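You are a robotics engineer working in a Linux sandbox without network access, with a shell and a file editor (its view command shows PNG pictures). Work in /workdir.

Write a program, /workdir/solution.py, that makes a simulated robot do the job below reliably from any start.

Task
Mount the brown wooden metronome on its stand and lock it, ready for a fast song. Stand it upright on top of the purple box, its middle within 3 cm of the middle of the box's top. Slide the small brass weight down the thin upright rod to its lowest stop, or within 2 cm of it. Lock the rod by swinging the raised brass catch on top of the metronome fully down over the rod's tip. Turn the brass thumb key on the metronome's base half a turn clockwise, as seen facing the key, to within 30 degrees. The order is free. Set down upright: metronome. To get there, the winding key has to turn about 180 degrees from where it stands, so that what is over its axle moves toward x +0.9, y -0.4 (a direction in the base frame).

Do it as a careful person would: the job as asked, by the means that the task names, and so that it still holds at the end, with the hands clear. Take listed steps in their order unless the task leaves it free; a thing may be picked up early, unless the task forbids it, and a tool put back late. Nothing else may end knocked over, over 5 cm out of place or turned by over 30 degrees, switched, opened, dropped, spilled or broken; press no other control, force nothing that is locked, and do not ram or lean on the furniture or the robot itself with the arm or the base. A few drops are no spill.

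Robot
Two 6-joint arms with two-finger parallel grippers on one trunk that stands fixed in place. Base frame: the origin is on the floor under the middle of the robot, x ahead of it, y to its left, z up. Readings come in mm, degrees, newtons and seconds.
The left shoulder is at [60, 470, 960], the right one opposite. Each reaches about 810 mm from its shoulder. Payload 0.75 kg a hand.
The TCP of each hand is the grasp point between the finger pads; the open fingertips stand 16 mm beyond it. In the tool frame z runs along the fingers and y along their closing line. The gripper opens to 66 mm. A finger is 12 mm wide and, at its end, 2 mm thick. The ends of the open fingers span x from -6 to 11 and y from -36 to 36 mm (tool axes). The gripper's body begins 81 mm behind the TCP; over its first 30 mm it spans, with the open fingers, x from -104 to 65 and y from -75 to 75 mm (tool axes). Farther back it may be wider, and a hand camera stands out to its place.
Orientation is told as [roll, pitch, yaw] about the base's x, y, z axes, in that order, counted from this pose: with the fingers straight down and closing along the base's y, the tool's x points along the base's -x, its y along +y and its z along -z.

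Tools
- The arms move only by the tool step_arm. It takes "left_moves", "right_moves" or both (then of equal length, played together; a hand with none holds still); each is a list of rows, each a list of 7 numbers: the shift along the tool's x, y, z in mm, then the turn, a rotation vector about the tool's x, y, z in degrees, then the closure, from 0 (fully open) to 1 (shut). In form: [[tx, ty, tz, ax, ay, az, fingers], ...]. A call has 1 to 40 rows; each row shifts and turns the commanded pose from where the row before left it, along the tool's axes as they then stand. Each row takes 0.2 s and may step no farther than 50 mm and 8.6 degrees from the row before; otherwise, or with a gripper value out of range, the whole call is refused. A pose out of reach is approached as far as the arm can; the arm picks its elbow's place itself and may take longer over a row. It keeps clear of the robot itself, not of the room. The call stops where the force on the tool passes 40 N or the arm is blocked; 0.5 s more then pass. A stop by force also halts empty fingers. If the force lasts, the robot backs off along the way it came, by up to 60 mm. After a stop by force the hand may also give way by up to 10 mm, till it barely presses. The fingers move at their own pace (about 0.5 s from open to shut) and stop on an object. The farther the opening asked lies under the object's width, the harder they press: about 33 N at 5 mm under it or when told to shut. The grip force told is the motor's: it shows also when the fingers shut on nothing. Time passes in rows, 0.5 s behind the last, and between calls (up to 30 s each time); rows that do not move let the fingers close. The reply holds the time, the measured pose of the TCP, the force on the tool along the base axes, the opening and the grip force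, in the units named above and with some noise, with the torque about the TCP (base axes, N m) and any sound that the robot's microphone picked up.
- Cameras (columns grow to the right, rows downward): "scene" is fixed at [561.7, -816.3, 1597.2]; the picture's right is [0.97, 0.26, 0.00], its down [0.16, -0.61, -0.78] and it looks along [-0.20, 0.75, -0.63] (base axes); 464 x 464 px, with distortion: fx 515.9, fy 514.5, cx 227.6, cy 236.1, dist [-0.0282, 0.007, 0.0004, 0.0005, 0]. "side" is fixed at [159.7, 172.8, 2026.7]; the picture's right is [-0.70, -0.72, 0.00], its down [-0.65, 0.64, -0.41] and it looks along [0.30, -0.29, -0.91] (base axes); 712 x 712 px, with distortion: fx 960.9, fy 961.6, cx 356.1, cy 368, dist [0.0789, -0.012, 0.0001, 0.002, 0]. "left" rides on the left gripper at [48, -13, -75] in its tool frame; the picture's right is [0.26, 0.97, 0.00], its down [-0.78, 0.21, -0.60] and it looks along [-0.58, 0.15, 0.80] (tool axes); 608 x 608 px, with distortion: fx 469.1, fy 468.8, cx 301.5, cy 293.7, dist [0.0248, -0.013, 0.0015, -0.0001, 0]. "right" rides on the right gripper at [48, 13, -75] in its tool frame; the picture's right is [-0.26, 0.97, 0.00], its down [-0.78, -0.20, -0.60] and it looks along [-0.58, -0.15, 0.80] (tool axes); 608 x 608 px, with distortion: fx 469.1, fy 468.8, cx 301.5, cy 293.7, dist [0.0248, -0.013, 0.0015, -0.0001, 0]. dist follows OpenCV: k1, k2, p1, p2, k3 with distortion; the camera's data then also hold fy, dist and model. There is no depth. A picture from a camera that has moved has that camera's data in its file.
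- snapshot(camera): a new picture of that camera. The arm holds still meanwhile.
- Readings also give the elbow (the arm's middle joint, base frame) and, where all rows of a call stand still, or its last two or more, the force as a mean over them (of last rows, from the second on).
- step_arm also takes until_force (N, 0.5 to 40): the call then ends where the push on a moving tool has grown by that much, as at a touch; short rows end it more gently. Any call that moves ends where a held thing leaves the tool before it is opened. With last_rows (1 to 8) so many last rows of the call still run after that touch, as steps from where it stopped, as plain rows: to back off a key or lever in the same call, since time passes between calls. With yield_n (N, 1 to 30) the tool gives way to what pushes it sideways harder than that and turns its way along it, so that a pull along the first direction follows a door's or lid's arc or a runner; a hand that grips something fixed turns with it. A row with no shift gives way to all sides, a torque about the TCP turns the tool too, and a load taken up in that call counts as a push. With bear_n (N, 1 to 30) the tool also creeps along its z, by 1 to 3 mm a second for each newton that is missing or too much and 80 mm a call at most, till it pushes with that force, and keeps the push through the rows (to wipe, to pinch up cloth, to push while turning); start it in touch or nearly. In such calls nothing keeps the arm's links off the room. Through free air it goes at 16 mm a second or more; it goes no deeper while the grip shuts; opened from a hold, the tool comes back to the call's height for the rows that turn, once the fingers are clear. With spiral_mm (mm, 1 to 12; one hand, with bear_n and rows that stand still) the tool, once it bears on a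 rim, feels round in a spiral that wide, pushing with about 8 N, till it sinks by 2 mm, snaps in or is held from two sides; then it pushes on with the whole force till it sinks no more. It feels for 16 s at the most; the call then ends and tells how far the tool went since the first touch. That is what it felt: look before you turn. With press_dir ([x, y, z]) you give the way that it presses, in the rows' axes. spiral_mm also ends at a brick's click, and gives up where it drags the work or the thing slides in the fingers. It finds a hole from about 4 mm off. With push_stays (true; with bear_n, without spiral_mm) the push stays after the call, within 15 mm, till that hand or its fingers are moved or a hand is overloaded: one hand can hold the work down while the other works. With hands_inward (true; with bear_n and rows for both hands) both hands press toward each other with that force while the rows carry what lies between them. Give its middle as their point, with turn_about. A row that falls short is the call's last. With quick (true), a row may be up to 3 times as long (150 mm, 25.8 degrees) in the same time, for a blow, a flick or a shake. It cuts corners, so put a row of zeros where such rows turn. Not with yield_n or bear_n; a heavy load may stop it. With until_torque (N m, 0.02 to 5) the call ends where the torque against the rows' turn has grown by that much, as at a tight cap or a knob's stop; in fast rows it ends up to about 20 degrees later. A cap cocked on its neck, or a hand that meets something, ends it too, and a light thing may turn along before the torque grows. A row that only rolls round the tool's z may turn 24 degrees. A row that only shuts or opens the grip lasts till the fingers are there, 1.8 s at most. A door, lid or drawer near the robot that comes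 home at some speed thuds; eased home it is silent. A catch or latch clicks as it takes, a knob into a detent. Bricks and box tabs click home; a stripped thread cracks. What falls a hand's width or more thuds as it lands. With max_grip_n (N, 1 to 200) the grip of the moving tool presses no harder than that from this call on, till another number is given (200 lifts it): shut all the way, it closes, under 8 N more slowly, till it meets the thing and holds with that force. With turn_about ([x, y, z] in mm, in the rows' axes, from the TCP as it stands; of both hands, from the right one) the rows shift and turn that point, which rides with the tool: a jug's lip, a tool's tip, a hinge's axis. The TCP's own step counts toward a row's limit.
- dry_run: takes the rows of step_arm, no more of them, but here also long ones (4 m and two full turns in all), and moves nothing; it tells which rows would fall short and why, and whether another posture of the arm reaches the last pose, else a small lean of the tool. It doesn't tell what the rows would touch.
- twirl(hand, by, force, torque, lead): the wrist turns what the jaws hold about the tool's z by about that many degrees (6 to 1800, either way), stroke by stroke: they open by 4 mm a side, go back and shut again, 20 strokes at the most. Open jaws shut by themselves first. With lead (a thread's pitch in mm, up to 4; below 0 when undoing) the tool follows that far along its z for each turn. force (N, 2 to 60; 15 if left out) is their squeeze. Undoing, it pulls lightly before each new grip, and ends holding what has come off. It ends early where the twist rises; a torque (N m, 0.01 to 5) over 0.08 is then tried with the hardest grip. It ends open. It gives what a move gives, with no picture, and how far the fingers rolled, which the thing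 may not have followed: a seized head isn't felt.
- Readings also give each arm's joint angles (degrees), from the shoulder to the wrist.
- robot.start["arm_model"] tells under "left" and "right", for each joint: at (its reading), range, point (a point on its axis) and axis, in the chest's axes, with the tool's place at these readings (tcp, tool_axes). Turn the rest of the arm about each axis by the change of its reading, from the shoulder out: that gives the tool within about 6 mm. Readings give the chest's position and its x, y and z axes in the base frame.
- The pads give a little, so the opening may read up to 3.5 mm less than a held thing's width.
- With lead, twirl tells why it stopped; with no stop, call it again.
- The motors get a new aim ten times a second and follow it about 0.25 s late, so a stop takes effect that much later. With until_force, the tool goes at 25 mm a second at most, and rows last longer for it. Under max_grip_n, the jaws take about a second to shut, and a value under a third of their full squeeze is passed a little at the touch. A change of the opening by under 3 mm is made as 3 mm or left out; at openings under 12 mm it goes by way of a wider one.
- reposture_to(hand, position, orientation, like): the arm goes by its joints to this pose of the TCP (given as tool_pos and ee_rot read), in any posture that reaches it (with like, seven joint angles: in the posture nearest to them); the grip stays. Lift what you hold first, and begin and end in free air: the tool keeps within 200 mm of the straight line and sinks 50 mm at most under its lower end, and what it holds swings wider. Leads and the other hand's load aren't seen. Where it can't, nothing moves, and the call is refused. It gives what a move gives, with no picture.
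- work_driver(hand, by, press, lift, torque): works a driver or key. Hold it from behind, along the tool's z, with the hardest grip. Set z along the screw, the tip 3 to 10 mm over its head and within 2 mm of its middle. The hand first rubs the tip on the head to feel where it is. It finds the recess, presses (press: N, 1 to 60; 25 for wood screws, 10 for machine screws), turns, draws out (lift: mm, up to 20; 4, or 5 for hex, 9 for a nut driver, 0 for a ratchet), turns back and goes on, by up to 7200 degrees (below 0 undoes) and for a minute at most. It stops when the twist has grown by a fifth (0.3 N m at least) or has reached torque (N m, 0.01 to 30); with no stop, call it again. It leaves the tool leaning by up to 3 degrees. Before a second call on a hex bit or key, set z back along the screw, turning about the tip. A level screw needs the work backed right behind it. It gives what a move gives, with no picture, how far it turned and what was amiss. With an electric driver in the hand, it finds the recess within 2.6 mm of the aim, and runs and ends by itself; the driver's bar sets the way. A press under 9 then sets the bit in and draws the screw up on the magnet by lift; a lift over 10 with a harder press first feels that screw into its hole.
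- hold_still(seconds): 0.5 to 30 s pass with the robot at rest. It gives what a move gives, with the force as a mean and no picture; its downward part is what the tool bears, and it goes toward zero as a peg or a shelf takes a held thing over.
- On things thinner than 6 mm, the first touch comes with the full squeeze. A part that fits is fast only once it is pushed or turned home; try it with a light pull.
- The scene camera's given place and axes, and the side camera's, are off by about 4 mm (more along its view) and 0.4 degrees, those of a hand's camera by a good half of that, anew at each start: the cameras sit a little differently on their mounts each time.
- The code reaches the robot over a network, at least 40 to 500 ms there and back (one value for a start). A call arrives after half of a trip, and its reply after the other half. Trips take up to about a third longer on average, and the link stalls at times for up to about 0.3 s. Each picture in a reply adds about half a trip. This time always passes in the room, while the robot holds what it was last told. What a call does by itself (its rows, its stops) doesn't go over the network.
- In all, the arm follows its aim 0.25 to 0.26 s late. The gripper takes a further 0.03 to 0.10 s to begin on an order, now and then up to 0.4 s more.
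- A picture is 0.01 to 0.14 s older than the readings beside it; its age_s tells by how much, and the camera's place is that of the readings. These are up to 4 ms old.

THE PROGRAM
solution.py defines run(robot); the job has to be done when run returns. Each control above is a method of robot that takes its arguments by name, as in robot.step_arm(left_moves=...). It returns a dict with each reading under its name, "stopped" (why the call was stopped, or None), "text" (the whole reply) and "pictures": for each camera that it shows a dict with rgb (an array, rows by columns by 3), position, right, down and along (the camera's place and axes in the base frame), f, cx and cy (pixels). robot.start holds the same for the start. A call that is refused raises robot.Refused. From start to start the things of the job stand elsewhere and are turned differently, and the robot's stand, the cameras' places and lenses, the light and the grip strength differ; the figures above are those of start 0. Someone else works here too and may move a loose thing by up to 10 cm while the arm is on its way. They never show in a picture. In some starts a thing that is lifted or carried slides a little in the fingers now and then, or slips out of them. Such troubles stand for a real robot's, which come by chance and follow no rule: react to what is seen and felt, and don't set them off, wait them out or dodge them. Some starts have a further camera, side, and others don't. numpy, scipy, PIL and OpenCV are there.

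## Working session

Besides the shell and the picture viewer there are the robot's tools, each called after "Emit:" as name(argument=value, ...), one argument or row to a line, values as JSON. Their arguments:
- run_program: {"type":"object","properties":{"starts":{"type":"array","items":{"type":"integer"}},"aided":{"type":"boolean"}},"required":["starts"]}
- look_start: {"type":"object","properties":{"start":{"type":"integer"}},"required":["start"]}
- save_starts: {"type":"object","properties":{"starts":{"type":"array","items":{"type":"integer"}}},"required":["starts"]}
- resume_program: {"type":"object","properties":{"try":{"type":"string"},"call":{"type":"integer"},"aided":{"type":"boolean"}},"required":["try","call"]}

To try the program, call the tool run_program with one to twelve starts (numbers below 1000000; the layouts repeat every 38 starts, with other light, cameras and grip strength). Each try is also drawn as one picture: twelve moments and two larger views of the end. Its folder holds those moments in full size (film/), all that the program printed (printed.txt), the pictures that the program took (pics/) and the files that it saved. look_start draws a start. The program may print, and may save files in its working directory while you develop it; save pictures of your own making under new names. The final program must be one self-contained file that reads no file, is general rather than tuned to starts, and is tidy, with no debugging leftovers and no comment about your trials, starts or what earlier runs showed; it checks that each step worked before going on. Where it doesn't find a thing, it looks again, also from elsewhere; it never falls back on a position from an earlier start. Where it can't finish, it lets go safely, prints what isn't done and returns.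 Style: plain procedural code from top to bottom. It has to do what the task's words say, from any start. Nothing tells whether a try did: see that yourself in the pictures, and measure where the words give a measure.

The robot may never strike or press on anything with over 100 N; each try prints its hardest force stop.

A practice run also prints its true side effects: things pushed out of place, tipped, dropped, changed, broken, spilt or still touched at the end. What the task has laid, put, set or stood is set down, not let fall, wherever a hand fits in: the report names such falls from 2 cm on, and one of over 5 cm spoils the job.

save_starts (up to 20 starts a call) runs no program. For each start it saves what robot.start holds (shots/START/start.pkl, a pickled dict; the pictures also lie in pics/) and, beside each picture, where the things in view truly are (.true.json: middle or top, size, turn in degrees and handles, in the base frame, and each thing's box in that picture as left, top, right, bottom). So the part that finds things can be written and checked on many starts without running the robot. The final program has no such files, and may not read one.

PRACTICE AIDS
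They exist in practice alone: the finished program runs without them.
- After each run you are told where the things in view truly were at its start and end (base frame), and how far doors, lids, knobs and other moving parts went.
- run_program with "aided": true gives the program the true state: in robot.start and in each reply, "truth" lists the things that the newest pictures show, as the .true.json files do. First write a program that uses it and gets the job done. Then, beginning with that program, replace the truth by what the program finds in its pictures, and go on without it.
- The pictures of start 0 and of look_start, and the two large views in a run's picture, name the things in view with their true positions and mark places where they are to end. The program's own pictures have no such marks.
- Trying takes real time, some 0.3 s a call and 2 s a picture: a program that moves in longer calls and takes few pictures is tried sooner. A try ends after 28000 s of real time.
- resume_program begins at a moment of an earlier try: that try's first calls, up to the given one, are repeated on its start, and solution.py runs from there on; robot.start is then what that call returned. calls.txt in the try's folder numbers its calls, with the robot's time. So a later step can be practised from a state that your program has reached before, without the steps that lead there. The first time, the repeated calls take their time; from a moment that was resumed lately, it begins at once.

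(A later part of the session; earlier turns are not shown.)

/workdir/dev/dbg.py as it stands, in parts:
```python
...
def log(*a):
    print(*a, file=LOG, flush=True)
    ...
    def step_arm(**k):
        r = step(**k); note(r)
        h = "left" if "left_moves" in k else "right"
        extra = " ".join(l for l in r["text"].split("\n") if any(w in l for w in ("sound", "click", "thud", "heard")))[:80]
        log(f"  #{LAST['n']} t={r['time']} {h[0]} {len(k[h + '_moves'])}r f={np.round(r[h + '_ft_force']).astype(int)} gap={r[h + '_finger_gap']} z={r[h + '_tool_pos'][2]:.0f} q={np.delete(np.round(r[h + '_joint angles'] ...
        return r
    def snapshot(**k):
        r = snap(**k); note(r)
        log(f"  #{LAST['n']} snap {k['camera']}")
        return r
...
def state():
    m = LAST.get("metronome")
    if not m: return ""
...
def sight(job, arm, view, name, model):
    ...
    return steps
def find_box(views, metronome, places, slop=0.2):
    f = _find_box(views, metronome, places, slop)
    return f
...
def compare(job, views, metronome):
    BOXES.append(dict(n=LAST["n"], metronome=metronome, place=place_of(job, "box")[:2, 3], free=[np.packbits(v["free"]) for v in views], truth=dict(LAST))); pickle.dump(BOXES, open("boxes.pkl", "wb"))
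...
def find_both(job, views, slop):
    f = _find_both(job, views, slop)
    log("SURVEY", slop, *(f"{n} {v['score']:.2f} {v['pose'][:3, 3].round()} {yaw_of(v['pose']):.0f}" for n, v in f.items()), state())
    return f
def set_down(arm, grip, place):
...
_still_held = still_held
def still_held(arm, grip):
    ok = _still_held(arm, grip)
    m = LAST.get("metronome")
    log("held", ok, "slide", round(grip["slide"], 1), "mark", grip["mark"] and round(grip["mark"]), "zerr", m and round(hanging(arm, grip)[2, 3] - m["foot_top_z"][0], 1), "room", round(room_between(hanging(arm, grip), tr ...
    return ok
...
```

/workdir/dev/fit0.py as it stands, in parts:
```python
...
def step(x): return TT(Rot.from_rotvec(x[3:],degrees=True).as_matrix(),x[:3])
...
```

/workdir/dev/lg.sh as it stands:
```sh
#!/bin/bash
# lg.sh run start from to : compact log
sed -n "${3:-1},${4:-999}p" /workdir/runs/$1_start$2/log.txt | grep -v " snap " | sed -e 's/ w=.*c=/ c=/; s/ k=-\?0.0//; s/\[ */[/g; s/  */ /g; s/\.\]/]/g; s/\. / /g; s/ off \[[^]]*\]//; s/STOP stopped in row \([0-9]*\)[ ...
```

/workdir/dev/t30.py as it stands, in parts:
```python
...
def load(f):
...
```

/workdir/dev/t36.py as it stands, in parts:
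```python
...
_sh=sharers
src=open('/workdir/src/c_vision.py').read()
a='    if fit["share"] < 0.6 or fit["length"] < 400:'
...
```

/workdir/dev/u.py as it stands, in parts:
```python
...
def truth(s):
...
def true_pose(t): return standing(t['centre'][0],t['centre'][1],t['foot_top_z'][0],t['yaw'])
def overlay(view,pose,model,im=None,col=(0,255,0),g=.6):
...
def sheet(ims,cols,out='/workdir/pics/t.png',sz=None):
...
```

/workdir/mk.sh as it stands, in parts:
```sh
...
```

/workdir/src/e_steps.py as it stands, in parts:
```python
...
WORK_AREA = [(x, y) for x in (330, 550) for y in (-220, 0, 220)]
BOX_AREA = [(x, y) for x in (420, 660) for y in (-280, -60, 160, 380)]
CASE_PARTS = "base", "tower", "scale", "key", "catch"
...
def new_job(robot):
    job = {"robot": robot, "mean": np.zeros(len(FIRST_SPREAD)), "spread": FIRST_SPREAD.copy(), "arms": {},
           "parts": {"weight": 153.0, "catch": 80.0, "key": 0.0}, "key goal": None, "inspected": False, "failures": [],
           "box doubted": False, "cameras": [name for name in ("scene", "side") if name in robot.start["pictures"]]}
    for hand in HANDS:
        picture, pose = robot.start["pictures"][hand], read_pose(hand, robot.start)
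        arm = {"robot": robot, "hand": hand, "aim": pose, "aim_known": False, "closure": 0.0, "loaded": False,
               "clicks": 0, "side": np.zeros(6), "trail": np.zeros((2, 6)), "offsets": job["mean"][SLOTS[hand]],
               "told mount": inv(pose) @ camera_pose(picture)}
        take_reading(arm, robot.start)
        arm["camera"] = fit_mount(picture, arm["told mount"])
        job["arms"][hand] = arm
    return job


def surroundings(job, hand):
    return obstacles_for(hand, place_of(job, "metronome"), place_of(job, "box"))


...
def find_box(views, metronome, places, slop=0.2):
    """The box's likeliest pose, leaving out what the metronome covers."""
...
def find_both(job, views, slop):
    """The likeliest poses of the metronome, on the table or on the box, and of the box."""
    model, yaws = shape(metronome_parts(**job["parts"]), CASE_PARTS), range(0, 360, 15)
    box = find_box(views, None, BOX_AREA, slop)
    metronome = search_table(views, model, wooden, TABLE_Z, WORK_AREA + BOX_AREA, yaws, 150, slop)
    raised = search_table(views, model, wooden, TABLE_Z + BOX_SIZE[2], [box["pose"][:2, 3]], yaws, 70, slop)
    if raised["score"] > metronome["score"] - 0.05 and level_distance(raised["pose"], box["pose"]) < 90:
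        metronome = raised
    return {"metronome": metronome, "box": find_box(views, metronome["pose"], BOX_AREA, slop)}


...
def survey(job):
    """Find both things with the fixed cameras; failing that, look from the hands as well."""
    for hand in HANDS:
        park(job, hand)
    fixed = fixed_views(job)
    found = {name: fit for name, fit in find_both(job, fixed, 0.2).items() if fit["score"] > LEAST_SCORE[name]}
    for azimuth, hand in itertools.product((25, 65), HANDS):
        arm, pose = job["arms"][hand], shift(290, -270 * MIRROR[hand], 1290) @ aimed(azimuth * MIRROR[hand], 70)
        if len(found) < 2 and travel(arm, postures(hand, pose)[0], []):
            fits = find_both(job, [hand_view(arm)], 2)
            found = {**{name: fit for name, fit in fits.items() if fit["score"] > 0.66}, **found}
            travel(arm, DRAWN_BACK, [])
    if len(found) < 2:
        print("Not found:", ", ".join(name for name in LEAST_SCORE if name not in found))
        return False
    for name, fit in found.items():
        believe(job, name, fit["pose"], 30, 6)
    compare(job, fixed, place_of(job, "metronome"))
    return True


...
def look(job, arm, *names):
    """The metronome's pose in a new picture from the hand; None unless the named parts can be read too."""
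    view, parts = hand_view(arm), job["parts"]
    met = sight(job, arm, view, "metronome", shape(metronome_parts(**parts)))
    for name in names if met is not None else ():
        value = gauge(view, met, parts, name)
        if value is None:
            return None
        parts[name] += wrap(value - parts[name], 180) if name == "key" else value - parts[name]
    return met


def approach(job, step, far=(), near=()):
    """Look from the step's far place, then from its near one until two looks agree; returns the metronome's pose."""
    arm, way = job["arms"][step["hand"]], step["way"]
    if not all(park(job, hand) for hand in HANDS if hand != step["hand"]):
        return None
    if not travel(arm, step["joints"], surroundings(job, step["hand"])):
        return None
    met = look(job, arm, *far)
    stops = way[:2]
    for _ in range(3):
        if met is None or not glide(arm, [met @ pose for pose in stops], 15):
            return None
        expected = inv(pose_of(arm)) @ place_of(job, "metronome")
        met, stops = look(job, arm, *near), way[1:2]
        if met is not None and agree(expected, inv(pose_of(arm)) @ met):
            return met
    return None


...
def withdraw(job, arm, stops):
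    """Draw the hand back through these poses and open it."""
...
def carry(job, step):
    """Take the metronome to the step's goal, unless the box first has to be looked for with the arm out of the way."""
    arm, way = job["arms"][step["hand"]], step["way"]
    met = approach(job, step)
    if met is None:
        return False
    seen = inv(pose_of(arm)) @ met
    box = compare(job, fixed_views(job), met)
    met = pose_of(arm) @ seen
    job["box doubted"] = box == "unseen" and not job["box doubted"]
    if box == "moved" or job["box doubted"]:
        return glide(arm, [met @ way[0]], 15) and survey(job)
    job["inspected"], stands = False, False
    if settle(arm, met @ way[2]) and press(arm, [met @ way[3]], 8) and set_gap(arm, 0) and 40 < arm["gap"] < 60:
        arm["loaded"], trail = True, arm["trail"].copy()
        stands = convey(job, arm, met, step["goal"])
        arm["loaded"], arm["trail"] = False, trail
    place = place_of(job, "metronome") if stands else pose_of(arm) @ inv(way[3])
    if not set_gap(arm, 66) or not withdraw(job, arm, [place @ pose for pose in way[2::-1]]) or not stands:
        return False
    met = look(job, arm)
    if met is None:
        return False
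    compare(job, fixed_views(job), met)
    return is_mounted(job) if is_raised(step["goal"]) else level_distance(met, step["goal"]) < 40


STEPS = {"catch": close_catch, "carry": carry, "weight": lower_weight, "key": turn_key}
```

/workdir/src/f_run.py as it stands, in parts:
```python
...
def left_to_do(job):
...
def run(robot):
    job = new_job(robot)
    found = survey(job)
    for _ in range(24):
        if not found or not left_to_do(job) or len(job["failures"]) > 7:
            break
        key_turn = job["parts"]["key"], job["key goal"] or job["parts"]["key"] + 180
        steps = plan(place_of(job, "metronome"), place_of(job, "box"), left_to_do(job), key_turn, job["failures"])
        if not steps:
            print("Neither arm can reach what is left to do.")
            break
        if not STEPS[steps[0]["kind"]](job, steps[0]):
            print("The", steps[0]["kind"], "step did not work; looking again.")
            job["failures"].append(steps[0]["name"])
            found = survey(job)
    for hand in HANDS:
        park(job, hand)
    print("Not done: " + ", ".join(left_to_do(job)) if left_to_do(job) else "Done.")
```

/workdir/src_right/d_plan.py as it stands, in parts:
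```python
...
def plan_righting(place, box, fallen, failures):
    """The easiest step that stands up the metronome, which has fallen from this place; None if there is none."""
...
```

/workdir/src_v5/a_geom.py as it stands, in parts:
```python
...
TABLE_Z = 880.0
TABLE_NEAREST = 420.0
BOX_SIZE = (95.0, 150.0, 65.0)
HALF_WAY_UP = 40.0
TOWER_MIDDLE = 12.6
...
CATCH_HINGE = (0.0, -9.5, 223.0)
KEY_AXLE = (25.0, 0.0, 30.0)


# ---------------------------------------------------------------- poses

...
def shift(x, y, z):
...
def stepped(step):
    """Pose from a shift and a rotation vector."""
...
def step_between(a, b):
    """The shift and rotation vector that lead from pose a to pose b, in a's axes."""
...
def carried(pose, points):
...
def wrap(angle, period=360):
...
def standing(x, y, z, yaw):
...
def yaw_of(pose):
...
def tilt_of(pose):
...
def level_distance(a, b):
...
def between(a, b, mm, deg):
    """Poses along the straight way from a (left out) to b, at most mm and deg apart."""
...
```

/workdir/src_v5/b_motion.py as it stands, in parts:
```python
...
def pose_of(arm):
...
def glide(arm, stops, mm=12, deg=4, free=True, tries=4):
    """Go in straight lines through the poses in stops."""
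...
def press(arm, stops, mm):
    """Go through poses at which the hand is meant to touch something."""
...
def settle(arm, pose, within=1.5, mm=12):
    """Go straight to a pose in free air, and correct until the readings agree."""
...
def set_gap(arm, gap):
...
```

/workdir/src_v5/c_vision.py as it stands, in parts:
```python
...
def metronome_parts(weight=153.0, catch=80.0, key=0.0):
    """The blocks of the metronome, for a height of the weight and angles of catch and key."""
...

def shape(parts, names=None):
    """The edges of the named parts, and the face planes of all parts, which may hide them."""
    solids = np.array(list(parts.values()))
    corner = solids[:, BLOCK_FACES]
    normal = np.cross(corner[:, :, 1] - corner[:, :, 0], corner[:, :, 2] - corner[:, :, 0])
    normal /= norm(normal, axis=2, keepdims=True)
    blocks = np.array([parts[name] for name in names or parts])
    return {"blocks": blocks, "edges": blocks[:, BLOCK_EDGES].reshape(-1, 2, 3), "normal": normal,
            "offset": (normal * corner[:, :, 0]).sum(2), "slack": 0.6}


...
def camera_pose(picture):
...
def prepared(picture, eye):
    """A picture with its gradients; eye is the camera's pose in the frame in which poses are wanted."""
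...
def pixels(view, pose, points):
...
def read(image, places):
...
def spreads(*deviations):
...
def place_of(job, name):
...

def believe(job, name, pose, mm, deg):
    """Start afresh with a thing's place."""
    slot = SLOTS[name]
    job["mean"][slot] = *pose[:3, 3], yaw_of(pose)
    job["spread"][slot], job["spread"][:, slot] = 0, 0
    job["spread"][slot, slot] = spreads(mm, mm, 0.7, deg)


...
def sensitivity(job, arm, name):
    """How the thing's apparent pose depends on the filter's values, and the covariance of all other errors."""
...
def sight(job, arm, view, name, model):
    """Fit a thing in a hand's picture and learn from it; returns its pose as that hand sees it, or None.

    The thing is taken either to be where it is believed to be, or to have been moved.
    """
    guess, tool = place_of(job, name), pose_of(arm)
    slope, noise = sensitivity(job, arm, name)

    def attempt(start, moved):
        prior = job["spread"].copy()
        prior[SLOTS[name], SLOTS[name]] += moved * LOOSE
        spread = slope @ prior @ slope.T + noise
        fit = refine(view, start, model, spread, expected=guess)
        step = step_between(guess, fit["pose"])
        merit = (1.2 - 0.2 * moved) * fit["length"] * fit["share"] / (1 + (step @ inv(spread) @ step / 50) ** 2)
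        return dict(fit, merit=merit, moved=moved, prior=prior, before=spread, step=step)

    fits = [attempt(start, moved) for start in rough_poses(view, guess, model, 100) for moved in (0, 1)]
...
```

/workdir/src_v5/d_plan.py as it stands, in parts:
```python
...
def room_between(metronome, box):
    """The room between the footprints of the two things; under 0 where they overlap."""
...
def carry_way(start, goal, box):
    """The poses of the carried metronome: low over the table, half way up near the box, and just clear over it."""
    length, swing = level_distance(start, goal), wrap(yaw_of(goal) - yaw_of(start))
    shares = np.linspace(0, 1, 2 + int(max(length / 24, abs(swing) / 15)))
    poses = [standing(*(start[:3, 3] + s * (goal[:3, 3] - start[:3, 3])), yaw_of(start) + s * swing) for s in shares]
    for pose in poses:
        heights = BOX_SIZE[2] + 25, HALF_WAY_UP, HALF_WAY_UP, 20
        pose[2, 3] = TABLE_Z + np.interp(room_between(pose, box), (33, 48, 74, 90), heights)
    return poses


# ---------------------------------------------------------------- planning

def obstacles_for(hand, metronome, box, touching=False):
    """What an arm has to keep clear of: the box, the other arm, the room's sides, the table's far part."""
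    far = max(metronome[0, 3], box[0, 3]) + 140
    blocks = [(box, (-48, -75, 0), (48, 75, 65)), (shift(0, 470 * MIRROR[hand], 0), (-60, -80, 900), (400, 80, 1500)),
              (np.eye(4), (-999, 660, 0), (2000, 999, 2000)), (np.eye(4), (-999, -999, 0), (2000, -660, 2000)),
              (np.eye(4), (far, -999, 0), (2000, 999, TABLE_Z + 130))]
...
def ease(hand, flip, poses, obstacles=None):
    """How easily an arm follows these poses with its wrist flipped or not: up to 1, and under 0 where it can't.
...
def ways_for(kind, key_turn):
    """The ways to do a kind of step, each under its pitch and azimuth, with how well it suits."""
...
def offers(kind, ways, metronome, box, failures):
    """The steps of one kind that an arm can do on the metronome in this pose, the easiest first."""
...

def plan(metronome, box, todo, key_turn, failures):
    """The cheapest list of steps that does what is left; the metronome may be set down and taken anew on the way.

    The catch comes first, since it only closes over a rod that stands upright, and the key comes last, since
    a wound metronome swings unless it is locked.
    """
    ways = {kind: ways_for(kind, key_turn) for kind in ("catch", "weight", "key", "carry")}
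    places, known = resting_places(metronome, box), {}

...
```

Emit:
resume_program(
  try="032_start244",
  call=52,
  aided=true,
)

```text
start 244: the program ran to its end; ended at 291 s after 70 calls; force stops 0; side effects: none; picture: runs/037_start244/film.png
truly, at the start (base frame, mm): metronome middle [495.0, -17.0, 993.0], turned -6.0 degrees; pedal box middle [584.0, 316.0, 912.0], turned 117.0 degrees; metronome weight middle [492.0, -45.0, 1033.0], slid to 45.0 (shut 0.0, open 90.0); metronome catch middle [493.0, -33.0, 1119.0], turned to 80.0 degrees (shut 0.0, open 80.0); winding key middle [513.0, -82.0, 910.0], turned to -0.0 degrees (shut 0.0, open 360.0)
truly, at the end (base frame, mm): metronome middle [587.0, 316.0, 1057.0], turned -74.0 degrees; pedal box middle [584.0, 316.0, 912.0], turned 117.0 degrees; metronome weight middle [560.0, 309.0, 1053.0], slid to -0.0 (shut 0.0, open 90.0); metronome catch middle [561.0, 309.0, 1164.0], turned to -0.0 degrees (shut 0.0, open 80.0); winding key middle [533.0, 276.0, 975.0], turned to 179.7 degrees (shut 0.0, open 360.0); metronome pendulum middle [561.0, 309.0, 1083.0], turned to 0.4 degrees (shut -28.0, open 28.0)
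truly, parts that move: metronome weight slides from 0 (shut) to 90 (open) mm: 45 at the start, -0 to 45 on the way, -0 at the end; metronome catch turns from 0 (shut) to 80 (open) degrees: 80 at the start, -0 to 80 on the way, -0 at the end; winding key turns from 0 (shut) to 360 (open) degrees: -0 at the start, -0 to 179.7 on the way, 179.7 at the end; metronome pendulum turns from -28 (shut) to 28 (open) degrees: -0.1 at the start, -0.4 to 0.4 on the way, 0.4 at the end
[[949.0, 1178.0]]
Done.
```

```bash
cd /workdir; ./mk.sh; md5sum solution.py
```

```text
e5f8d23086e663a45f7a92a9786998ea  solution.py
```

```bash
cd /workdir/dev; python - <<'EOF'
import json
for t in json.load(open('/workdir/shots/0/pics/000_side.true.json'))['things']:
    if t['name']=='metronome': print(t)
EOF
cat > t45.py <<'EOF'
exec(open('u.py').read())
from scipy.spatial import ConvexHull
np.set_printoptions(suppress=True,linewidth=200)
P=np.concatenate(list(metronome_parts(153,0,0).values()))
H=ConvexHull(P)
for com in ((0,4,50),(0,5,62),(0,7,75)):
    com=np.array(com,float); print(com); seen={}
    for eq,simp in zip(H.equations,H.simplices):
        foot=com-eq[:3]*(eq[:3]@com+eq[3])
        if (H.equations[:,:3]@foot+H.equations[:,3]).max()<1e-6:
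            up=-eq[:3]; seen[tuple(up.round(2))]=(round(math.degrees(math.acos(up[2]))),round(math.degrees(math.atan2(up[0],-up[1]))),round(eq[3],1),round(-(eq[:3]@com+eq[3]),1))
    for k,v in seen.items(): print('  up',np.array(k),'tilt, azimuth of the upper side, offset, com height',v)
# the pose in 244 from the parts' true places
A=np.array([(0,0,113),(0,-28,108+28.2),(0,-27,219),(25,-63,30),(0,-27,138)],float)
B=np.array([(301,200,922),(284,195,890),(204,208,869),(387,145,893),(282,195,890)],float)
R,_=Rotation.align_vectors(B-B.mean(0),A-A.mean(0)); T=np.eye(4); T[:3,:3]=R.as_matrix(); T[:3,3]=B.mean(0)-R.apply(A.mean(0))
print(T.round(2),abs(carried(T,A)-B).max())
for n,c in metronome_parts(136,0,0).items():
    w=carried(T,c); print(n,w[w[:,2].argmin()].round())
EOF
python t45.py
```

```text
{'name': 'metronome', 'centre': [545.0, -210.0, 993.0], 'size': [110.0, 90.0, 225.0], 'yaw': -22.0, 'tilt': 0, 'foot_top_z': [880.0, 1105.0], 'box': [309, 251, 406, 396]}
[ 0.  4. 50.]
  up [ 0.36  0.93 -0.1 ] tilt, azimuth of the upper side, offset, com height (96, 159, np.float64(-66.5), np.float64(65.3))
  up [0. 0. 1.] tilt, azimuth of the upper side, offset, com height (0, 180, np.float64(-0.0), np.float64(50.0))
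  up [-1.  0.  0.] tilt, azimuth of the upper side, offset, com height (90, -90, np.float64(-54.5), np.float64(54.5))
  up [-0. -1.  0.] tilt, azimuth of the upper side, offset, com height (90, 0, np.float64(-44.3), np.float64(40.3))
  up [1. 0. 0.] tilt, azimuth of the upper side, offset, com height (90, 90, np.float64(-54.5), np.float64(54.5))
  up [ 0.97  0.   -0.24] tilt, azimuth of the upper side, offset, com height (104, 90, np.float64(-67.3), np.float64(55.3))
  up [-0.    0.7   0.72] tilt, azimuth of the upper side, offset, com height (44, -180, np.float64(-30.8), np.float64(69.5))
  up [-0.97  0.   -0.24] tilt, azimuth of the upper side, offset, com height (104, -90, np.float64(-67.3), np.float64(55.3))
  up [-0.   -0.1  -0.99] tilt, azimuth of the upper side, offset, com height (174, 0, np.float64(-223.2), np.float64(173.0))
[ 0.  5. 62.]
  up [ 0.36  0.93 -0.1 ] tilt, azimuth of the upper side, offset, com height (96, 159, np.float64(-66.5), np.float64(65.0))
  up [0. 0. 1.] tilt, azimuth of the upper side, offset, com height (0, 180, np.float64(-0.0), np.float64(62.0))
  up [ 0.   -1.   -0.03] tilt, azimuth of the upper side, offset, com height (92, 0, np.float64(-46.0), np.float64(39.2))
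  up [ 0.97  0.   -0.24] tilt, azimuth of the upper side, offset, com height (104, 90, np.float64(-67.3), np.float64(52.4))
  up [-0.    0.7   0.72] tilt, azimuth of the upper side, offset, com height (44, -180, np.float64(-30.8), np.float64(78.8))
  up [-0.97  0.   -0.24] tilt, azimuth of the upper side, offset, com height (104, -90, np.float64(-67.3), np.float64(52.4))
  up [-0.   -0.1  -0.99] tilt, azimuth of the upper side, offset, com height (174, 0, np.float64(-223.2), np.float64(161.0))
[ 0.  7. 75.]
  up [ 0.36  0.93 -0.1 ] tilt, azimuth of the upper side, offset, com height (96, 159, np.float64(-66.5), np.float64(65.6))
  up [0. 0. 1.] tilt, azimuth of the upper side, offset, com height (0, 180, np.float64(-0.0), np.float64(75.0))
  up [ 0.   -1.   -0.03] tilt, azimuth of the upper side, offset, com height (92, 0, np.float64(-46.0), np.float64(36.8))
  up [ 0.97  0.   -0.24] tilt, azimuth of the upper side, offset, com height (104, 90, np.float64(-67.3), np.float64(49.2))
  up [-0.    0.7   0.72] tilt, azimuth of the upper side, offset, com height (44, -180, np.float64(-30.8), np.float64(89.6))
  up [-0.97  0.   -0.24] tilt, azimuth of the upper side, offset, com height (104, -90, np.float64(-67.3), np.float64(49.2))
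  up [-0.   -0.1  -0.99] tilt, azimuth of the upper side, offset, com height (174, 0, np.float64(-223.2), np.float64(147.9))
[[ -0.22  -0.21  -0.95 407.9 ]
 [ -0.94   0.32   0.15 183.66]
 [  0.27   0.93  -0.27 952.  ]
 [  0.     0.     0.     1.  ]] 0.8613845767752366
base [372. 229. 880.]
tower [204. 225. 876.]
scale [217. 220. 880.]
rod [209. 209. 869.]
weight [280. 203. 880.]
key [389. 155. 879.]
catch [204. 211. 849.]
left prong [205. 213. 860.]
right prong [202. 202. 863.]
```

```bash
cd /workdir; rm -rf src_v6; cp -r src src_v6; grep -l " t92 " runs/0*/log.txt; ls runs/032_start244/pics/*.png | tail -12 | xargs -n1 basename | tr '\n' ' '; python - <<'EOF'
def edit(p,pairs):
    s=open(p).read()
    for a,b in pairs:
        assert s.count(a)==1,(p,a)
        s=s.replace(a,b)
    open(p,'w').write(s)
edit('src/a_geom.py',[('''KEY_AXLE = (25.0, 0.0, 30.0)
''','''KEY_AXLE = (25.0, 0.0, 30.0)
# What points up, in the metronome's frame, as it lies on its back, on either side or on its face.
UP_WHEN_LYING = (0, -1, -0.03), (0.97, 0, -0.24), (-0.97, 0, -0.24), (0.36, 0.93, -0.1)
''')])
edit('src/c_vision.py',[('''def shape(parts, names=None):''','''def leaning(lean, parts):
    return {name: carried(lean, corners) for name, corners in parts.items()}


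def lying_pose(up):
    """The metronome at rest on a level top with this direction up, its middle over the origin."""
    axis = np.cross(up, (0, 0, 1))
    pose = stepped(np.r_[0, 0, 0, axis / norm(axis) * math.degrees(math.acos(up[2]))]) @ shift(0, 0, -100)
    return shift(0, 0, -carried(pose, list(metronome_parts(catch=0).values()))[..., 2].min()) @ pose


def shape(parts, names=None):'''),
('''    slope, noise = sensitivity(job, arm, name)

''','''    slope, noise = sensitivity(job, arm, name)
    noise += has_fallen(job) * spreads(0, 0, 6, 5, 5, 0)

'''),
('''def believe(job, name, pose, mm, deg):''','''def metronome_pose(job):
    return place_of(job, "metronome") @ job["lean"]


def has_fallen(job):
    return tilt_of(job["lean"]) > 45


def believe(job, name, pose, mm, deg):''')])
edit('src/e_steps.py',[
('''           "box doubted": False, "cameras": [name for name in ("scene", "side") if name in robot.start["pictures"]]}''',
 '''           "box doubted": False, "lean": np.eye(4),
           "cameras": [name for name in ("scene", "side") if name in robot.start["pictures"]]}'''),
('''obstacles_for(hand, place_of(job, "metronome"), place_of(job, "box"))''','''obstacles_for(hand, metronome_pose(job), place_of(job, "box"))'''),
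('''of the metronome, on the table or on the box, and of the box."""''','''of the metronome, on the table, on the box or fallen over, and of the box."""'''),
('''    return {"metronome": metronome, "box": find_box(views, metronome["pose"], BOX_AREA, slop)}''',
'''    metronome["lean"] = np.eye(4)
    for lean in map(lying_pose, UP_WHEN_LYING if metronome["score"] < 0.7 else ()):
        model = shape(leaning(lean, metronome_parts(**job["parts"])), CASE_PARTS)
        fallen = search_table(views, model, wooden, TABLE_Z, WORK_AREA + BOX_AREA, yaws, 150, 4)
        metronome = max(metronome, dict(fallen, lean=lean), key=lambda fit: fit["score"])
    return {"metronome": metronome, "box": find_box(views, metronome["pose"] @ metronome["lean"], BOX_AREA, slop)}'''),
])
EOF
cd dev; cat > t46.py <<'EOF'
exec(open('u.py').read())
np.set_printoptions(suppress=True,linewidth=200)
job={"parts":{"weight":153.0,"catch":0.0,"key":0.0}}
ims=[]
_st=search_table
def search_table(*a):
    f=_st(*a); print(round(f['score'],2),end=' '); return f
for d in sys.argv[1:]:
    fs=[sorted(glob.glob(f'/workdir/runs/{d}/pics/*_{c}.png'))[-1] for c in ('scene','side')]
    V=[prepared(p,camera_pose(p)) for p in map(load_pic,fs)]
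    for views in (V,V[:1]):
        t=time.process_time(); f=find_both(job,views,0.2); m=f['metronome']; pose=m['pose']@m['lean']
        print('|',d,len(views),round(m['score'],2),carried(pose,(0,0,113)).round(),pose[2,:3].round(2),'box',round(f['box']['score'],2),f['box']['pose'][:2,3].round(),round(time.process_time()-t),'s')
        if len(views)==2:
            for v in V:
                im=overlay(v,pose,shape(metronome_parts(**job['parts']))); x,y=np.clip(pixels(v,pose,(0,0,100)).astype(int),100,im.shape[0]-100)
                ims.append(im[y-100:y+100,x-100:x+100])
sheet(ims,4,sz=300)
EOF
```

```text
runs/017_start131/log.txt
049_scene.png 050_side.png 054_left.png 057_left.png 058_scene.png 059_side.png 074_scene.png 075_side.png 078_left.png 082_right.png 086_left.png 089_right.png 
```

```bash
cd /workdir/dev; python t46.py 032_start244 017_start131
```

```text
0.94 0.42 0.33 0.43 0.5 0.61 0.68 0.94 | 032_start244 2 0.68 [304. 201. 935.] [ 0.36  0.93 -0.1 ] box 0.94 [585. 317.] 15 s
0.9 0.48 0.35 0.47 0.58 0.65 0.67 0.9 | 032_start244 1 0.67 [307. 193. 935.] [ 0.36  0.93 -0.1 ] box 0.9 [586. 317.] 5 s
0.91 0.51 0.43 0.84 0.55 0.53 0.61 0.94 | 017_start131 2 0.84 [279. 109. 923.] [ 0.   -1.   -0.03] box 0.94 [445.  82.] 16 s
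0.79 0.57 0.38 0.85 0.63 0.61 0.71 0.93 | 017_start131 1 0.85 [289. 111. 923.] [ 0.   -1.   -0.03] box 0.93 [453.  84.] 4 s
```

View /workdir/pics/t.png

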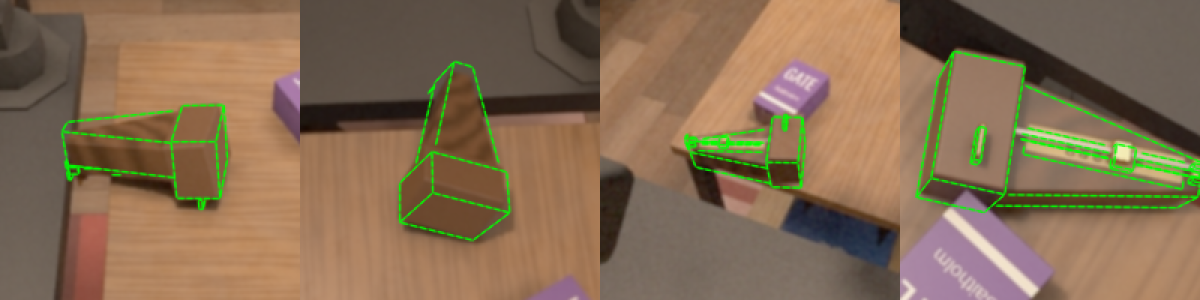

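```bash
cd /workdir; cat > dev/ed.py <<'EOF'
def edit(p,pairs):
    s=open(p).read()
    for a,b in pairs:
        assert s.count(a)==1,(p,a,s.count(a))
        s=s.replace(a,b)
    open(p,'w').write(s)
EOF
python - <<'EOF'
exec(open('dev/ed.py').read())
edit('src/a_geom.py',[('''TABLE_NEAREST = 420.0
''','''TABLE_NEAREST = 420.0
TABLE_SAFE_FROM = 320.0
''')])
edit('src/d_plan.py',[('''    return poses


# ---------------------------------------------------------------- planning''','''    return poses


def tipping_way(start, goal):
    """The poses of the fallen metronome as it is raised by its tower, its foot staying on the table."""
    foot = [metronome_parts()[name] for name in ("base", "key")]
    return [shift(0, 0, TABLE_Z + 4 - carried(pose, foot)[..., 2].min()) @ pose for pose in between(start, goal, 25, 8)]


# ---------------------------------------------------------------- planning'''),
('''def plan(metronome, box, todo, key_turn, failures):''','''def plan_righting(metronome, box, failures):
    """A list of the one step that most easily tips the fallen metronome back onto its base, clear of the box."""
    ways, steps = ways_for("carry", None), []
    grips = {(step["name"], step["flip"]): step for step in offers("carry", ways, metronome, box, failures)}
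    for drag, yaw in itertools.product((0, 45, 90, 135), range(0, 360, 15)):
        x, y, _ = carried(metronome, (0, 0, drag - 45))
        goal = standing(max(x, TABLE_SAFE_FROM), y, TABLE_Z, yaw)
        swing, poses = norm(step_between(metronome, goal)[3:]), [metronome] + tipping_way(metronome, goal)
        for end in offers("carry", ways, goal, box, failures) if swing < 145 and room_between(goal, box) > 20 else ():
            grip = grips.get((end["name"], end["flip"]))
            if grip:
                score = min(grip["score"], end["score"], ease(end["hand"], end["flip"], poses @ end["way"][-1]))
                steps.append(dict(grip, kind="righting", goal=goal, score=score * (1.5 - swing / 180 - drag / 400)))
    return sorted((step for step in steps if step["score"] > 0), key=lambda step: -step["score"])[:1]


def plan(metronome, box, todo, key_turn, failures):''')])
EOF
cd dev; cat > t47.py <<'EOF'
exec(open('u.py').read())
from scipy.spatial import ConvexHull
rng=np.random.default_rng(int(sys.argv[1])); res=[]
for s in range(int(sys.argv[1]),38,2):
    T=truth(s); box=true_pose(T['pedal box']); m0=true_pose(T['metronome'])
    for k in range(4):
        a=math.atan2(m0[1,3]-box[1,3],min(m0[0,3],440)-box[0,3])+rng.normal()*.3; d=a+rng.normal()*.6
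        lean=lying_pose(UP_WHEN_LYING[k]); top=math.degrees(math.atan2(lean[1,2],lean[0,2]))
        for r in range(150,400,10):
            m=standing(box[0,3]+r*math.cos(a),box[1,3]+r*math.sin(a),TABLE_Z,math.degrees(d)-top)@lean
            L=carried(inv(box),carried(m,np.concatenate(list(metronome_parts().values()))))
            if max((L[:,0].min()-48),(-L[:,0].max()-48),L[:,1].min()-75,-L[:,1].max()-75)>15: break
        t=time.process_time(); st=plan_righting(m,box,[]); res.append(bool(st))
        if not st or k==s%4: print(s,k,m[:2,3].round(),round(wrap(math.degrees(d))),st and (st[0]['name'][1:],round(st[0]['score'],2),round(norm(step_between(m,st[0]['goal'])[3:])),round(level_distance(m,st[0]['goal']))),len(offers('carry',ways_for('carry',None),m,box,[])),round(time.process_time()-t,1))
print(np.mean(res),np.reshape(res,(-1,4)).mean(0))
EOF
export OMP_NUM_THREADS=1; (python t47.py 0 > o0.txt & python t47.py 1 > o1.txt; wait); tail -n 1 o0.txt o1.txt; head -40 o0.txt | sed 's/np.float64//g'
```

```text
==> o0.txt <==
0.6710526315789473 [0.47368421 0.73684211 0.68421053 0.78947368]

==> o1.txt <==
0.7105263157894737 [0.57894737 0.73684211 0.52631579 1.        ]
0 0 [470.  -3.] -97 (('right', 20, 0.0), (0.52), 125, 45) 9 0.8
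0 3 [463. -47.] -40 [] 0 1.1
2 2 [524.  73.] 126 (('left', 20, -90.0), (0.29), 131, 87) 5 0.7
4 0 [488. -13.] -152 (('right', 30, 0.0), (0.49), 138, 45) 8 0.9
6 2 [460. -53.] -111 (('right', 30, -90.0), (0.39), 131, 44) 6 1.1
8 0 [446.  54.] -142 (('right', 30, 0.0), (0.46), 145, 45) 8 1.1
10 0 [448. 184.] -113 [] 4 0.9
10 2 [484.  34.] -149 (('right', 10, -90.0), (0.29), 129, 87) 5 1.0
12 0 [566.  40.] -42 [] 0 0.5
12 1 [642.  41.] -153 [] 4 0.5
12 2 [526.  68.] -96 [] 2 0.9
14 0 [442.  35.] -67 [] 0 1.0
14 2 [503.  16.] -146 (('right', 20, -90.0), (0.33), 138, 44) 5 1.3
14 3 [554.  87.] -85 [] 7 0.7
16 0 [556. 177.] -117 [] 4 0.8
16 1 [524. 180.] -41 [] 0 0.5
16 3 [483. 175.] -89 [] 6 1.1
18 1 [629. -70.] -146 [] 0 0.8
18 2 [452.  39.] -112 (('right', 10, -90.0), (0.28), 132, 87) 5 0.8
20 0 [566.  81.] -152 [] 6 0.8
20 2 [481. 174.] -134 [] 3 0.9
20 3 [479. 117.] -79 [] 7 0.9
22 0 [479. 159.] -101 [] 4 0.9
22 1 [482. 136.] -96 [] 4 0.8
22 2 [547.  40.] -178 (('left', 20, -90.0), (0.15), 135, 87) 6 0.9
24 0 [518.  97.] -121 [] 4 0.8
24 2 [442.  92.] -61 [] 0 0.9
26 2 [377.  32.] -130 (('right', 20, -90.0), (0.06), 131, 87) 3 1.1
28 0 [585.  83.] -166 [] 8 0.6
28 2 [552.  51.] -122 [] 4 0.7
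30 0 [461.  95.] -86 [] 4 0.7
30 2 [513.  62.] -157 (('right', 30, -90.0), (0.27), 140, 87) 6 0.8
32 0 [ 539. -117.] -163 (('right', 20, 0.0), (0.62), 131, 0) 8 0.8
32 2 [ 448. -105.] -66 [] 0 1.3
34 0 [397. -58.] -39 [] 0 1.2
34 1 [305.  83.] -101 [] 5 0.4
34 2 [392. -27.] -82 (('right', 30, -90.0), (0.44), 118, 44) 6 1.0
36 0 [548.  -6.] -148 (('right', 40, 0.0), (0.32), 141, 90) 6 1.1
36 2 [513. 124.] -118 [] 3 0.7
0.6710526315789473 [0.47368421 0.73684211 0.68421053 0.78947368]
```

```bash
cd /workdir; python - <<'EOF'
exec(open('dev/ed.py').read())
edit('src/e_steps.py',[
('''    metronome["lean"] = np.eye(4)
    for lean in map(lying_pose, UP_WHEN_LYING if metronome["score"] < 0.7 else ()):
        model = shape(leaning(lean, metronome_parts(**job["parts"])), CASE_PARTS)
        fallen = search_table(views, model, wooden, TABLE_Z, WORK_AREA + BOX_AREA, yaws, 150, 4)
        metronome = max(metronome, dict(fallen, lean=lean), key=lambda fit: fit["score"])
''','''    metronome["lean"], upright = np.eye(4), metronome["score"]
    for lean in map(lying_pose, UP_WHEN_LYING if job["failures"] and upright < 0.7 else ()):
        model = shape(leaning(lean, metronome_parts(**job["parts"])), CASE_PARTS)
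        fallen = search_table(views, model, wooden, TABLE_Z, WORK_AREA + BOX_AREA, yaws, 150, 4)
        if fallen["score"] > max(metronome["score"], upright + 0.1):
            metronome = dict(fallen, lean=lean)
'''),
('''    compare(job, fixed, place_of(job, "metronome"))
    return True
''','''    job["lean"] = found["metronome"]["lean"]
    if not has_fallen(job):
        compare(job, fixed, place_of(job, "metronome"))
    return True
'''),
('''    met = sight(job, arm, view, "metronome", shape(metronome_parts(**parts)))
''','''    met = sight(job, arm, view, "metronome", shape(leaning(job["lean"], metronome_parts(**parts))))
    if met is not None and has_fallen(job):
        met = met @ job["lean"]
        job["lean"] = inv(place_of(job, "metronome")) @ met
'''),
('''        expected = inv(pose_of(arm)) @ place_of(job, "metronome")
''','''        expected = inv(pose_of(arm)) @ metronome_pose(job)
'''),
('''def still_held(arm, grip):''','''def grasp(arm, met, way):
    return settle(arm, met @ way[2]) and press(arm, [met @ way[3]], 8) and set_gap(arm, 0) and 40 < arm["gap"] < 60


def still_held(arm, grip):'''),
('''    if settle(arm, met @ way[2]) and press(arm, [met @ way[3]], 8) and set_gap(arm, 0) and 40 < arm["gap"] < 60:
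''','''    if grasp(arm, met, way):
'''),
('''STEPS = {"catch": close_catch, "carry": carry, "weight": lower_weight, "key": turn_key}''',
'''def stand_up(job, step):
    """Take the fallen metronome by its tower and tip it back onto its base."""
    arm, way = job["arms"][step["hand"]], step["way"]
    met = approach(job, step)
    if met is None:
        return False
    if grasp(arm, met, way):
        grip = {"taken": inv(met) @ pose_of(arm), "slide": 0}
        arm["loaded"] = True
        if glide(arm, [pose @ grip["taken"] for pose in tipping_way(met, step["goal"])], 25, 8, free=False):
            set_down(arm, grip, step["goal"])
        arm["loaded"] = False
    place = pose_of(arm) @ inv(way[3])
    if not set_gap(arm, 66) or not withdraw(job, arm, [place @ pose for pose in way[2::-1]]):
        return False
    believe(job, "metronome", step["goal"], 30, 6)
    job["lean"] = np.eye(4)
    return survey(job) and not has_fallen(job)


STEPS = {"catch": close_catch, "carry": carry, "weight": lower_weight, "key": turn_key, "righting": stand_up}'''),
])
edit('src/f_run.py',[('''        steps = plan(place_of(job, "metronome"), place_of(job, "box"), left_to_do(job), key_turn, job["failures"])
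''','''        metronome, box = metronome_pose(job), place_of(job, "box")
        if has_fallen(job):
            print("The metronome has fallen over.")
            steps = plan_righting(metronome, box, job["failures"])
        else:
            steps = plan(metronome, box, left_to_do(job), key_turn, job["failures"])
''')])
edit('dev/dbg.py',[('''def find_box(views, metronome, places, slop=0.2):''','''_plan_righting = plan_righting
def plan_righting(*a):
    steps = _plan_righting(*a)
    log("PLAN", steps and " ".join(map(describe, steps)), "from", a[0][:3, 3].round(), a[0][2, :3].round(2), "top", a[0][:2, 2].round(2), state())
    return steps
def find_box(views, metronome, places, slop=0.2):'''),
('''{yaw_of(v['pose']):.0f}" for n, v in f.items()), state())''','''{yaw_of(v['pose']):.0f}" for n, v in f.items()), "up", f["metronome"]["lean"][2, :3].round(1), state())''')])
EOF
cat > dev/after.py <<'EOF'

_run2, _new_job2 = run, new_job
def new_job(robot):
    job = _new_job2(robot)
    job["parts"]["catch"] = 0.0
    job["failures"].append(("carry", "x", 0, 0))
    return job
def run(robot):
    rest = [[0] * 7] * 4
    last = robot.step_arm(left_moves=rest, right_moves=rest)
    pics = {}
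    for c in ("scene", "side", "left", "right"):
        r = robot.snapshot(camera=c); pics.update(r["pictures"])
    robot.start = dict(last, pictures=pics)
    _run2(robot)
EOF
./mk.sh dev/dbg.py dev/after.py; grep -n -E "left the|SURVEY" runs/017_start131/log.txt | head -4 | cut -c1-150;  grep -n -B4 -m2 SURVEY runs/017_start131/log.txt | tail -5 | cut -c1-100
```

```text
3:SURVEY 0.2 metronome 0.86 [ 309. -109.  880.] 14 box 0.92 [443.  81. 880.] 78 | M [ 307 -113  993] y14 t0 B [440  76] w=45.0 c=80.0 k=-0.0 p=-0.0
38:  #28 t=66.2 l 9r f=[ 1 -2  2] gap=0.0 z=1171 q=[ 54  13  73  40  40 -44] | M [278 104 923] y19 t92 B [440  76] w=42.0 c=0.3 k=-0.0 p=-0.4 STOP sto
46:SURVEY 0.2 metronome 0.53 [282.  27. 880.] -164 box 0.95 [445.  82. 880.] 77 | M [278 104 923] y19 t92 B [440  76] w=42.0 c=0.3 k=-0.0 p=-0.4
51:SURVEY 0.2 metronome 0.56 [281.  29. 880.] -162 box 0.95 [445.  82. 880.] 77 | M [278 104 923] y19 t92 B [440  76] w=42.0 c=0.3 k=-0.0 p=-0.4
42-  #31 t=73.2 l 2r f=[ 9 -9  2] gap=66.1 z=1151 q=[ 39 -13 109  60  44 -71] | M [278 104 923] y19 
43-  #33 t=78.7 l 20r f=[ 1 -1 -9] gap=66.1 z=1162 q=[  0 -20  90   1 108   1] | M [278 104 923] y19
44-  #34 snap scene
45-  #35 snap side
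46:SURVEY 0.2 metronome 0.53 [282.  27. 880.] -164 box 0.95 [445.  82. 880.] 77 | M [278 104 923] y1
```

Emit:
resume_program(
  try="032_start244",
  call=58,
  aided=true,
)

```text
start 244: the program ran to its end; ended at 347 s after 81 calls; force stops 0; side effects: none; picture: runs/038_start244/film.png
truly, at the start (base frame, mm): metronome middle [495.0, -17.0, 993.0], turned -6.0 degrees; pedal box middle [584.0, 316.0, 912.0], turned 117.0 degrees; metronome weight middle [492.0, -45.0, 1033.0], slid to 45.0 (shut 0.0, open 90.0); metronome catch middle [493.0, -33.0, 1119.0], turned to 80.0 degrees (shut 0.0, open 80.0); winding key middle [513.0, -82.0, 910.0], turned to -0.0 degrees (shut 0.0, open 360.0)
truly, at the end (base frame, mm): metronome middle [582.0, 313.0, 1057.0], turned -60.0 degrees; pedal box middle [584.0, 316.0, 912.0], turned 117.0 degrees; metronome weight middle [558.0, 299.0, 1053.0], slid to -0.0 (shut 0.0, open 90.0); metronome catch middle [559.0, 300.0, 1164.0], turned to -0.0 degrees (shut 0.0, open 80.0); winding key middle [540.0, 260.0, 975.0], turned to 169.8 degrees (shut 0.0, open 360.0); metronome pendulum middle [559.0, 299.0, 1083.0], turned to 0.4 degrees (shut -28.0, open 28.0)
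truly, parts that move: metronome weight slides from 0 (shut) to 90 (open) mm: 45 at the start, -0 to 45 on the way, -0 at the end; metronome catch turns from 0 (shut) to 80 (open) degrees: 80 at the start, -0 to 80 on the way, -0 at the end; winding key turns from 0 (shut) to 360 (open) degrees: -0 at the start, -10.6 to 169.8 on the way, 169.8 at the end; metronome pendulum turns from -28 (shut) to 28 (open) degrees: -0.1 at the start, -0.1 to 0.4 on the way, 0.4 at the end
The metronome has fallen over.
Done.
```

```bash
cd /workdir; W=140 dev/lg.sh 038 244 1 40
```

```text
SURVEY 0.2 metronome 0.67 [317 199 880] -75 box 0.94 [585 317 880] 117 up [0.4 0.9 -0.1] | M [301 200 922] y-103 t105 B [584 316] c=1.1 k=-1
PLAN righting:l30@-180->tab[460 185]0(0.8) from [416 189 947] [0.36 0.93 -0.1 ] top [-0.99 0.1 ] | M [301 200 922] y-103 t105 B [584 316] c=
 #4 l 26r f=[1 -1 7] gap=65.6 z=1095 q=[61 -42 128 -21 58 -115] | M [301 200 922] y-103 t105 B [584 316] c=1.1 k=-10.6 p=0.4 
sight #5 0.89/886 change [3.7 -19.6 -16.4 9.8 2.4 -5.3] at [319 189 880 -78]
 #6 l 10r f=[1 0 9] gap=65.6 z=1002 q=[81 -35 144 -48 48 -83] | M [301 200 922] y-103 t105 B [584 316] c=1.1 k=-10.6 p=0.4 
sight #7 0.91/572 change [-3.8 -0.2 -0.9 0.9 -1.4 0.5] at [321 188 880 -78]
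 #8 l 5r f=[1 -1 8] gap=65.6 z=962 q=[83 -28 150 -61 43 -65] | M [301 200 922] y-103 t105 B [584 316] c=1.1 k=-10.6 p=0.4 
 #9 l 8r f=[-1 -2 5] gap=65.6 z=915 q=[80 -15 152 -79 35 -44] | M [301 200 922] y-103 t105 B [584 316] c=1.1 k=-10.6 p=0.4 
 #10 l 2r f=[-1 1 4] gap=47.6 z=914 q=[80 -15 152 -80 35 -44] | M [301 198 922] y-102 t105 B [584 316] c=1.1 k=-10.6 p=0.4 
 #11 l 22r f=[-17 1 6] gap=44.8 z=1089 q=[15 11 91 64 73 -97] | M [448 199 1003] y-1 t22 B [584 316] c=0.6 k=-10.6 p=0.4 
 #12 l 8r f=[7 -4 28] gap=45.2 z=1088 q=[15 10 92 66 72 -98] | M [447 196 1003] y0 t23 B [584 316] c=0.5 k=-10.6 p=0.4 
 #13 l 10r f=[4 -4 31] gap=45.2 z=1087 q=[15 10 93 67 72 -99] | M [446 195 1002] y0 t24 B [584 316] c=0.4 k=-10.6 p=0.4 
 #14 l 2r f=[2 -2 10] gap=45.2 z=1086 q=[15 10 94 68 72 -100] | M [446 194 1002] y0 t24 B [584 316] c=0.4 k=-10.6 p=0.4 
set_down True dz 23.8
 #15 l 2r f=[-3 0 -2] gap=66.0 z=1087 q=[15 10 94 68 72 -100] | M [445 230 997] y-1 t7 B [584 316] c=0.1 k=-10.6 p=0.4 
 #16 l 18r f=[2 -1 5] gap=66.0 z=1044 q=[-8 11 101 64 89 -116] | M [445 243 993] y-1 t0 B [584 316] c=0.0 k=-10.6 p=0.4 
 #17 l 2r f=[0 -1 4] gap=66.0 z=1043 q=[-8 11 101 64 89 -116] | M [445 243 993] y-1 t0 B [584 316] c=-0.0 k=-10.6 p=0.4 
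 #18 l 20r f=[8 0 8] gap=66.0 z=1096 q=[1 -50 121 -1 106 -2] | M [445 243 993] y-1 t0 B [584 316] c=-0.0 k=-10.6 p=0.4 
SURVEY 0.2 metronome 0.86 [447 244 880] -1 box 0.94 [585 317 880] 117 up [0 0 1] | M [445 243 993] y-1 t0 B [584 316] c=-0.0 k=-10.6 p=0.4
compare #20 scB0.92 siB0.95 scM0.84 siM0.86 err [1 1] [1 1] cams [1 -0 -0 0]
PLAN carry:l40@-90->box[585 317]-61(0.7) weight:l30@0(1.0) key:l0@0(0.4) | M [445 243 993] y-1 t0 B [584 316] c=-0.0 k=-10.6 p=0.4
 #21 l 14r f=[0 1 7] gap=66.0 z=1062 q=[70 -25 128 -52 67 83] | M [445 243 993] y-1 t0 B [584 316] c=-0.0 k=-10.6 p=0.4 
sight #22 0.84/1416 change [-1.7 -7.6 3.5 -1.9 -0.3 -0.1] at [446 242 880 -1]
 #23 l 8r f=[-9 9 -5] gap=66.0 z=1074 q=[56 -18 120 -49 56 73] | M [445 243 993] y-1 t0 B [584 316] c=-0.0 k=-10.6 p=0.4 
sight #24 0.79/1309 change [1.5 1.4 2.8 -0.1 -0 0.1] at [447 242 880 -1]
compare #26 scB0.92 siB0.95 scM0.85 siM0.85 err [1 -0] [2 -1] cams [0 1 -1 2]
 #27 l 5r f=[-10 9 -6] gap=66.0 z=1076 q=[49 -14 115 -47 51 68] | M [445 243 993] y-1 t0 B [584 316] c=-0.0 k=-10.6 p=0.4 
 #28 l 6r f=[-11 8 -4] gap=66.0 z=1074 q=[44 -8 110 -46 47 63] | M [446 242 993] y0 t0 B [584 316] c=-0.0 k=-10.6 p=0.4 
 #29 l 2r f=[-9 9 0] gap=54.8 z=1074 q=[44 -8 110 -46 47 63] | M [446 241 993] y0 t0 B [584 316] c=-0.0 k=-10.6 p=0.4 
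```

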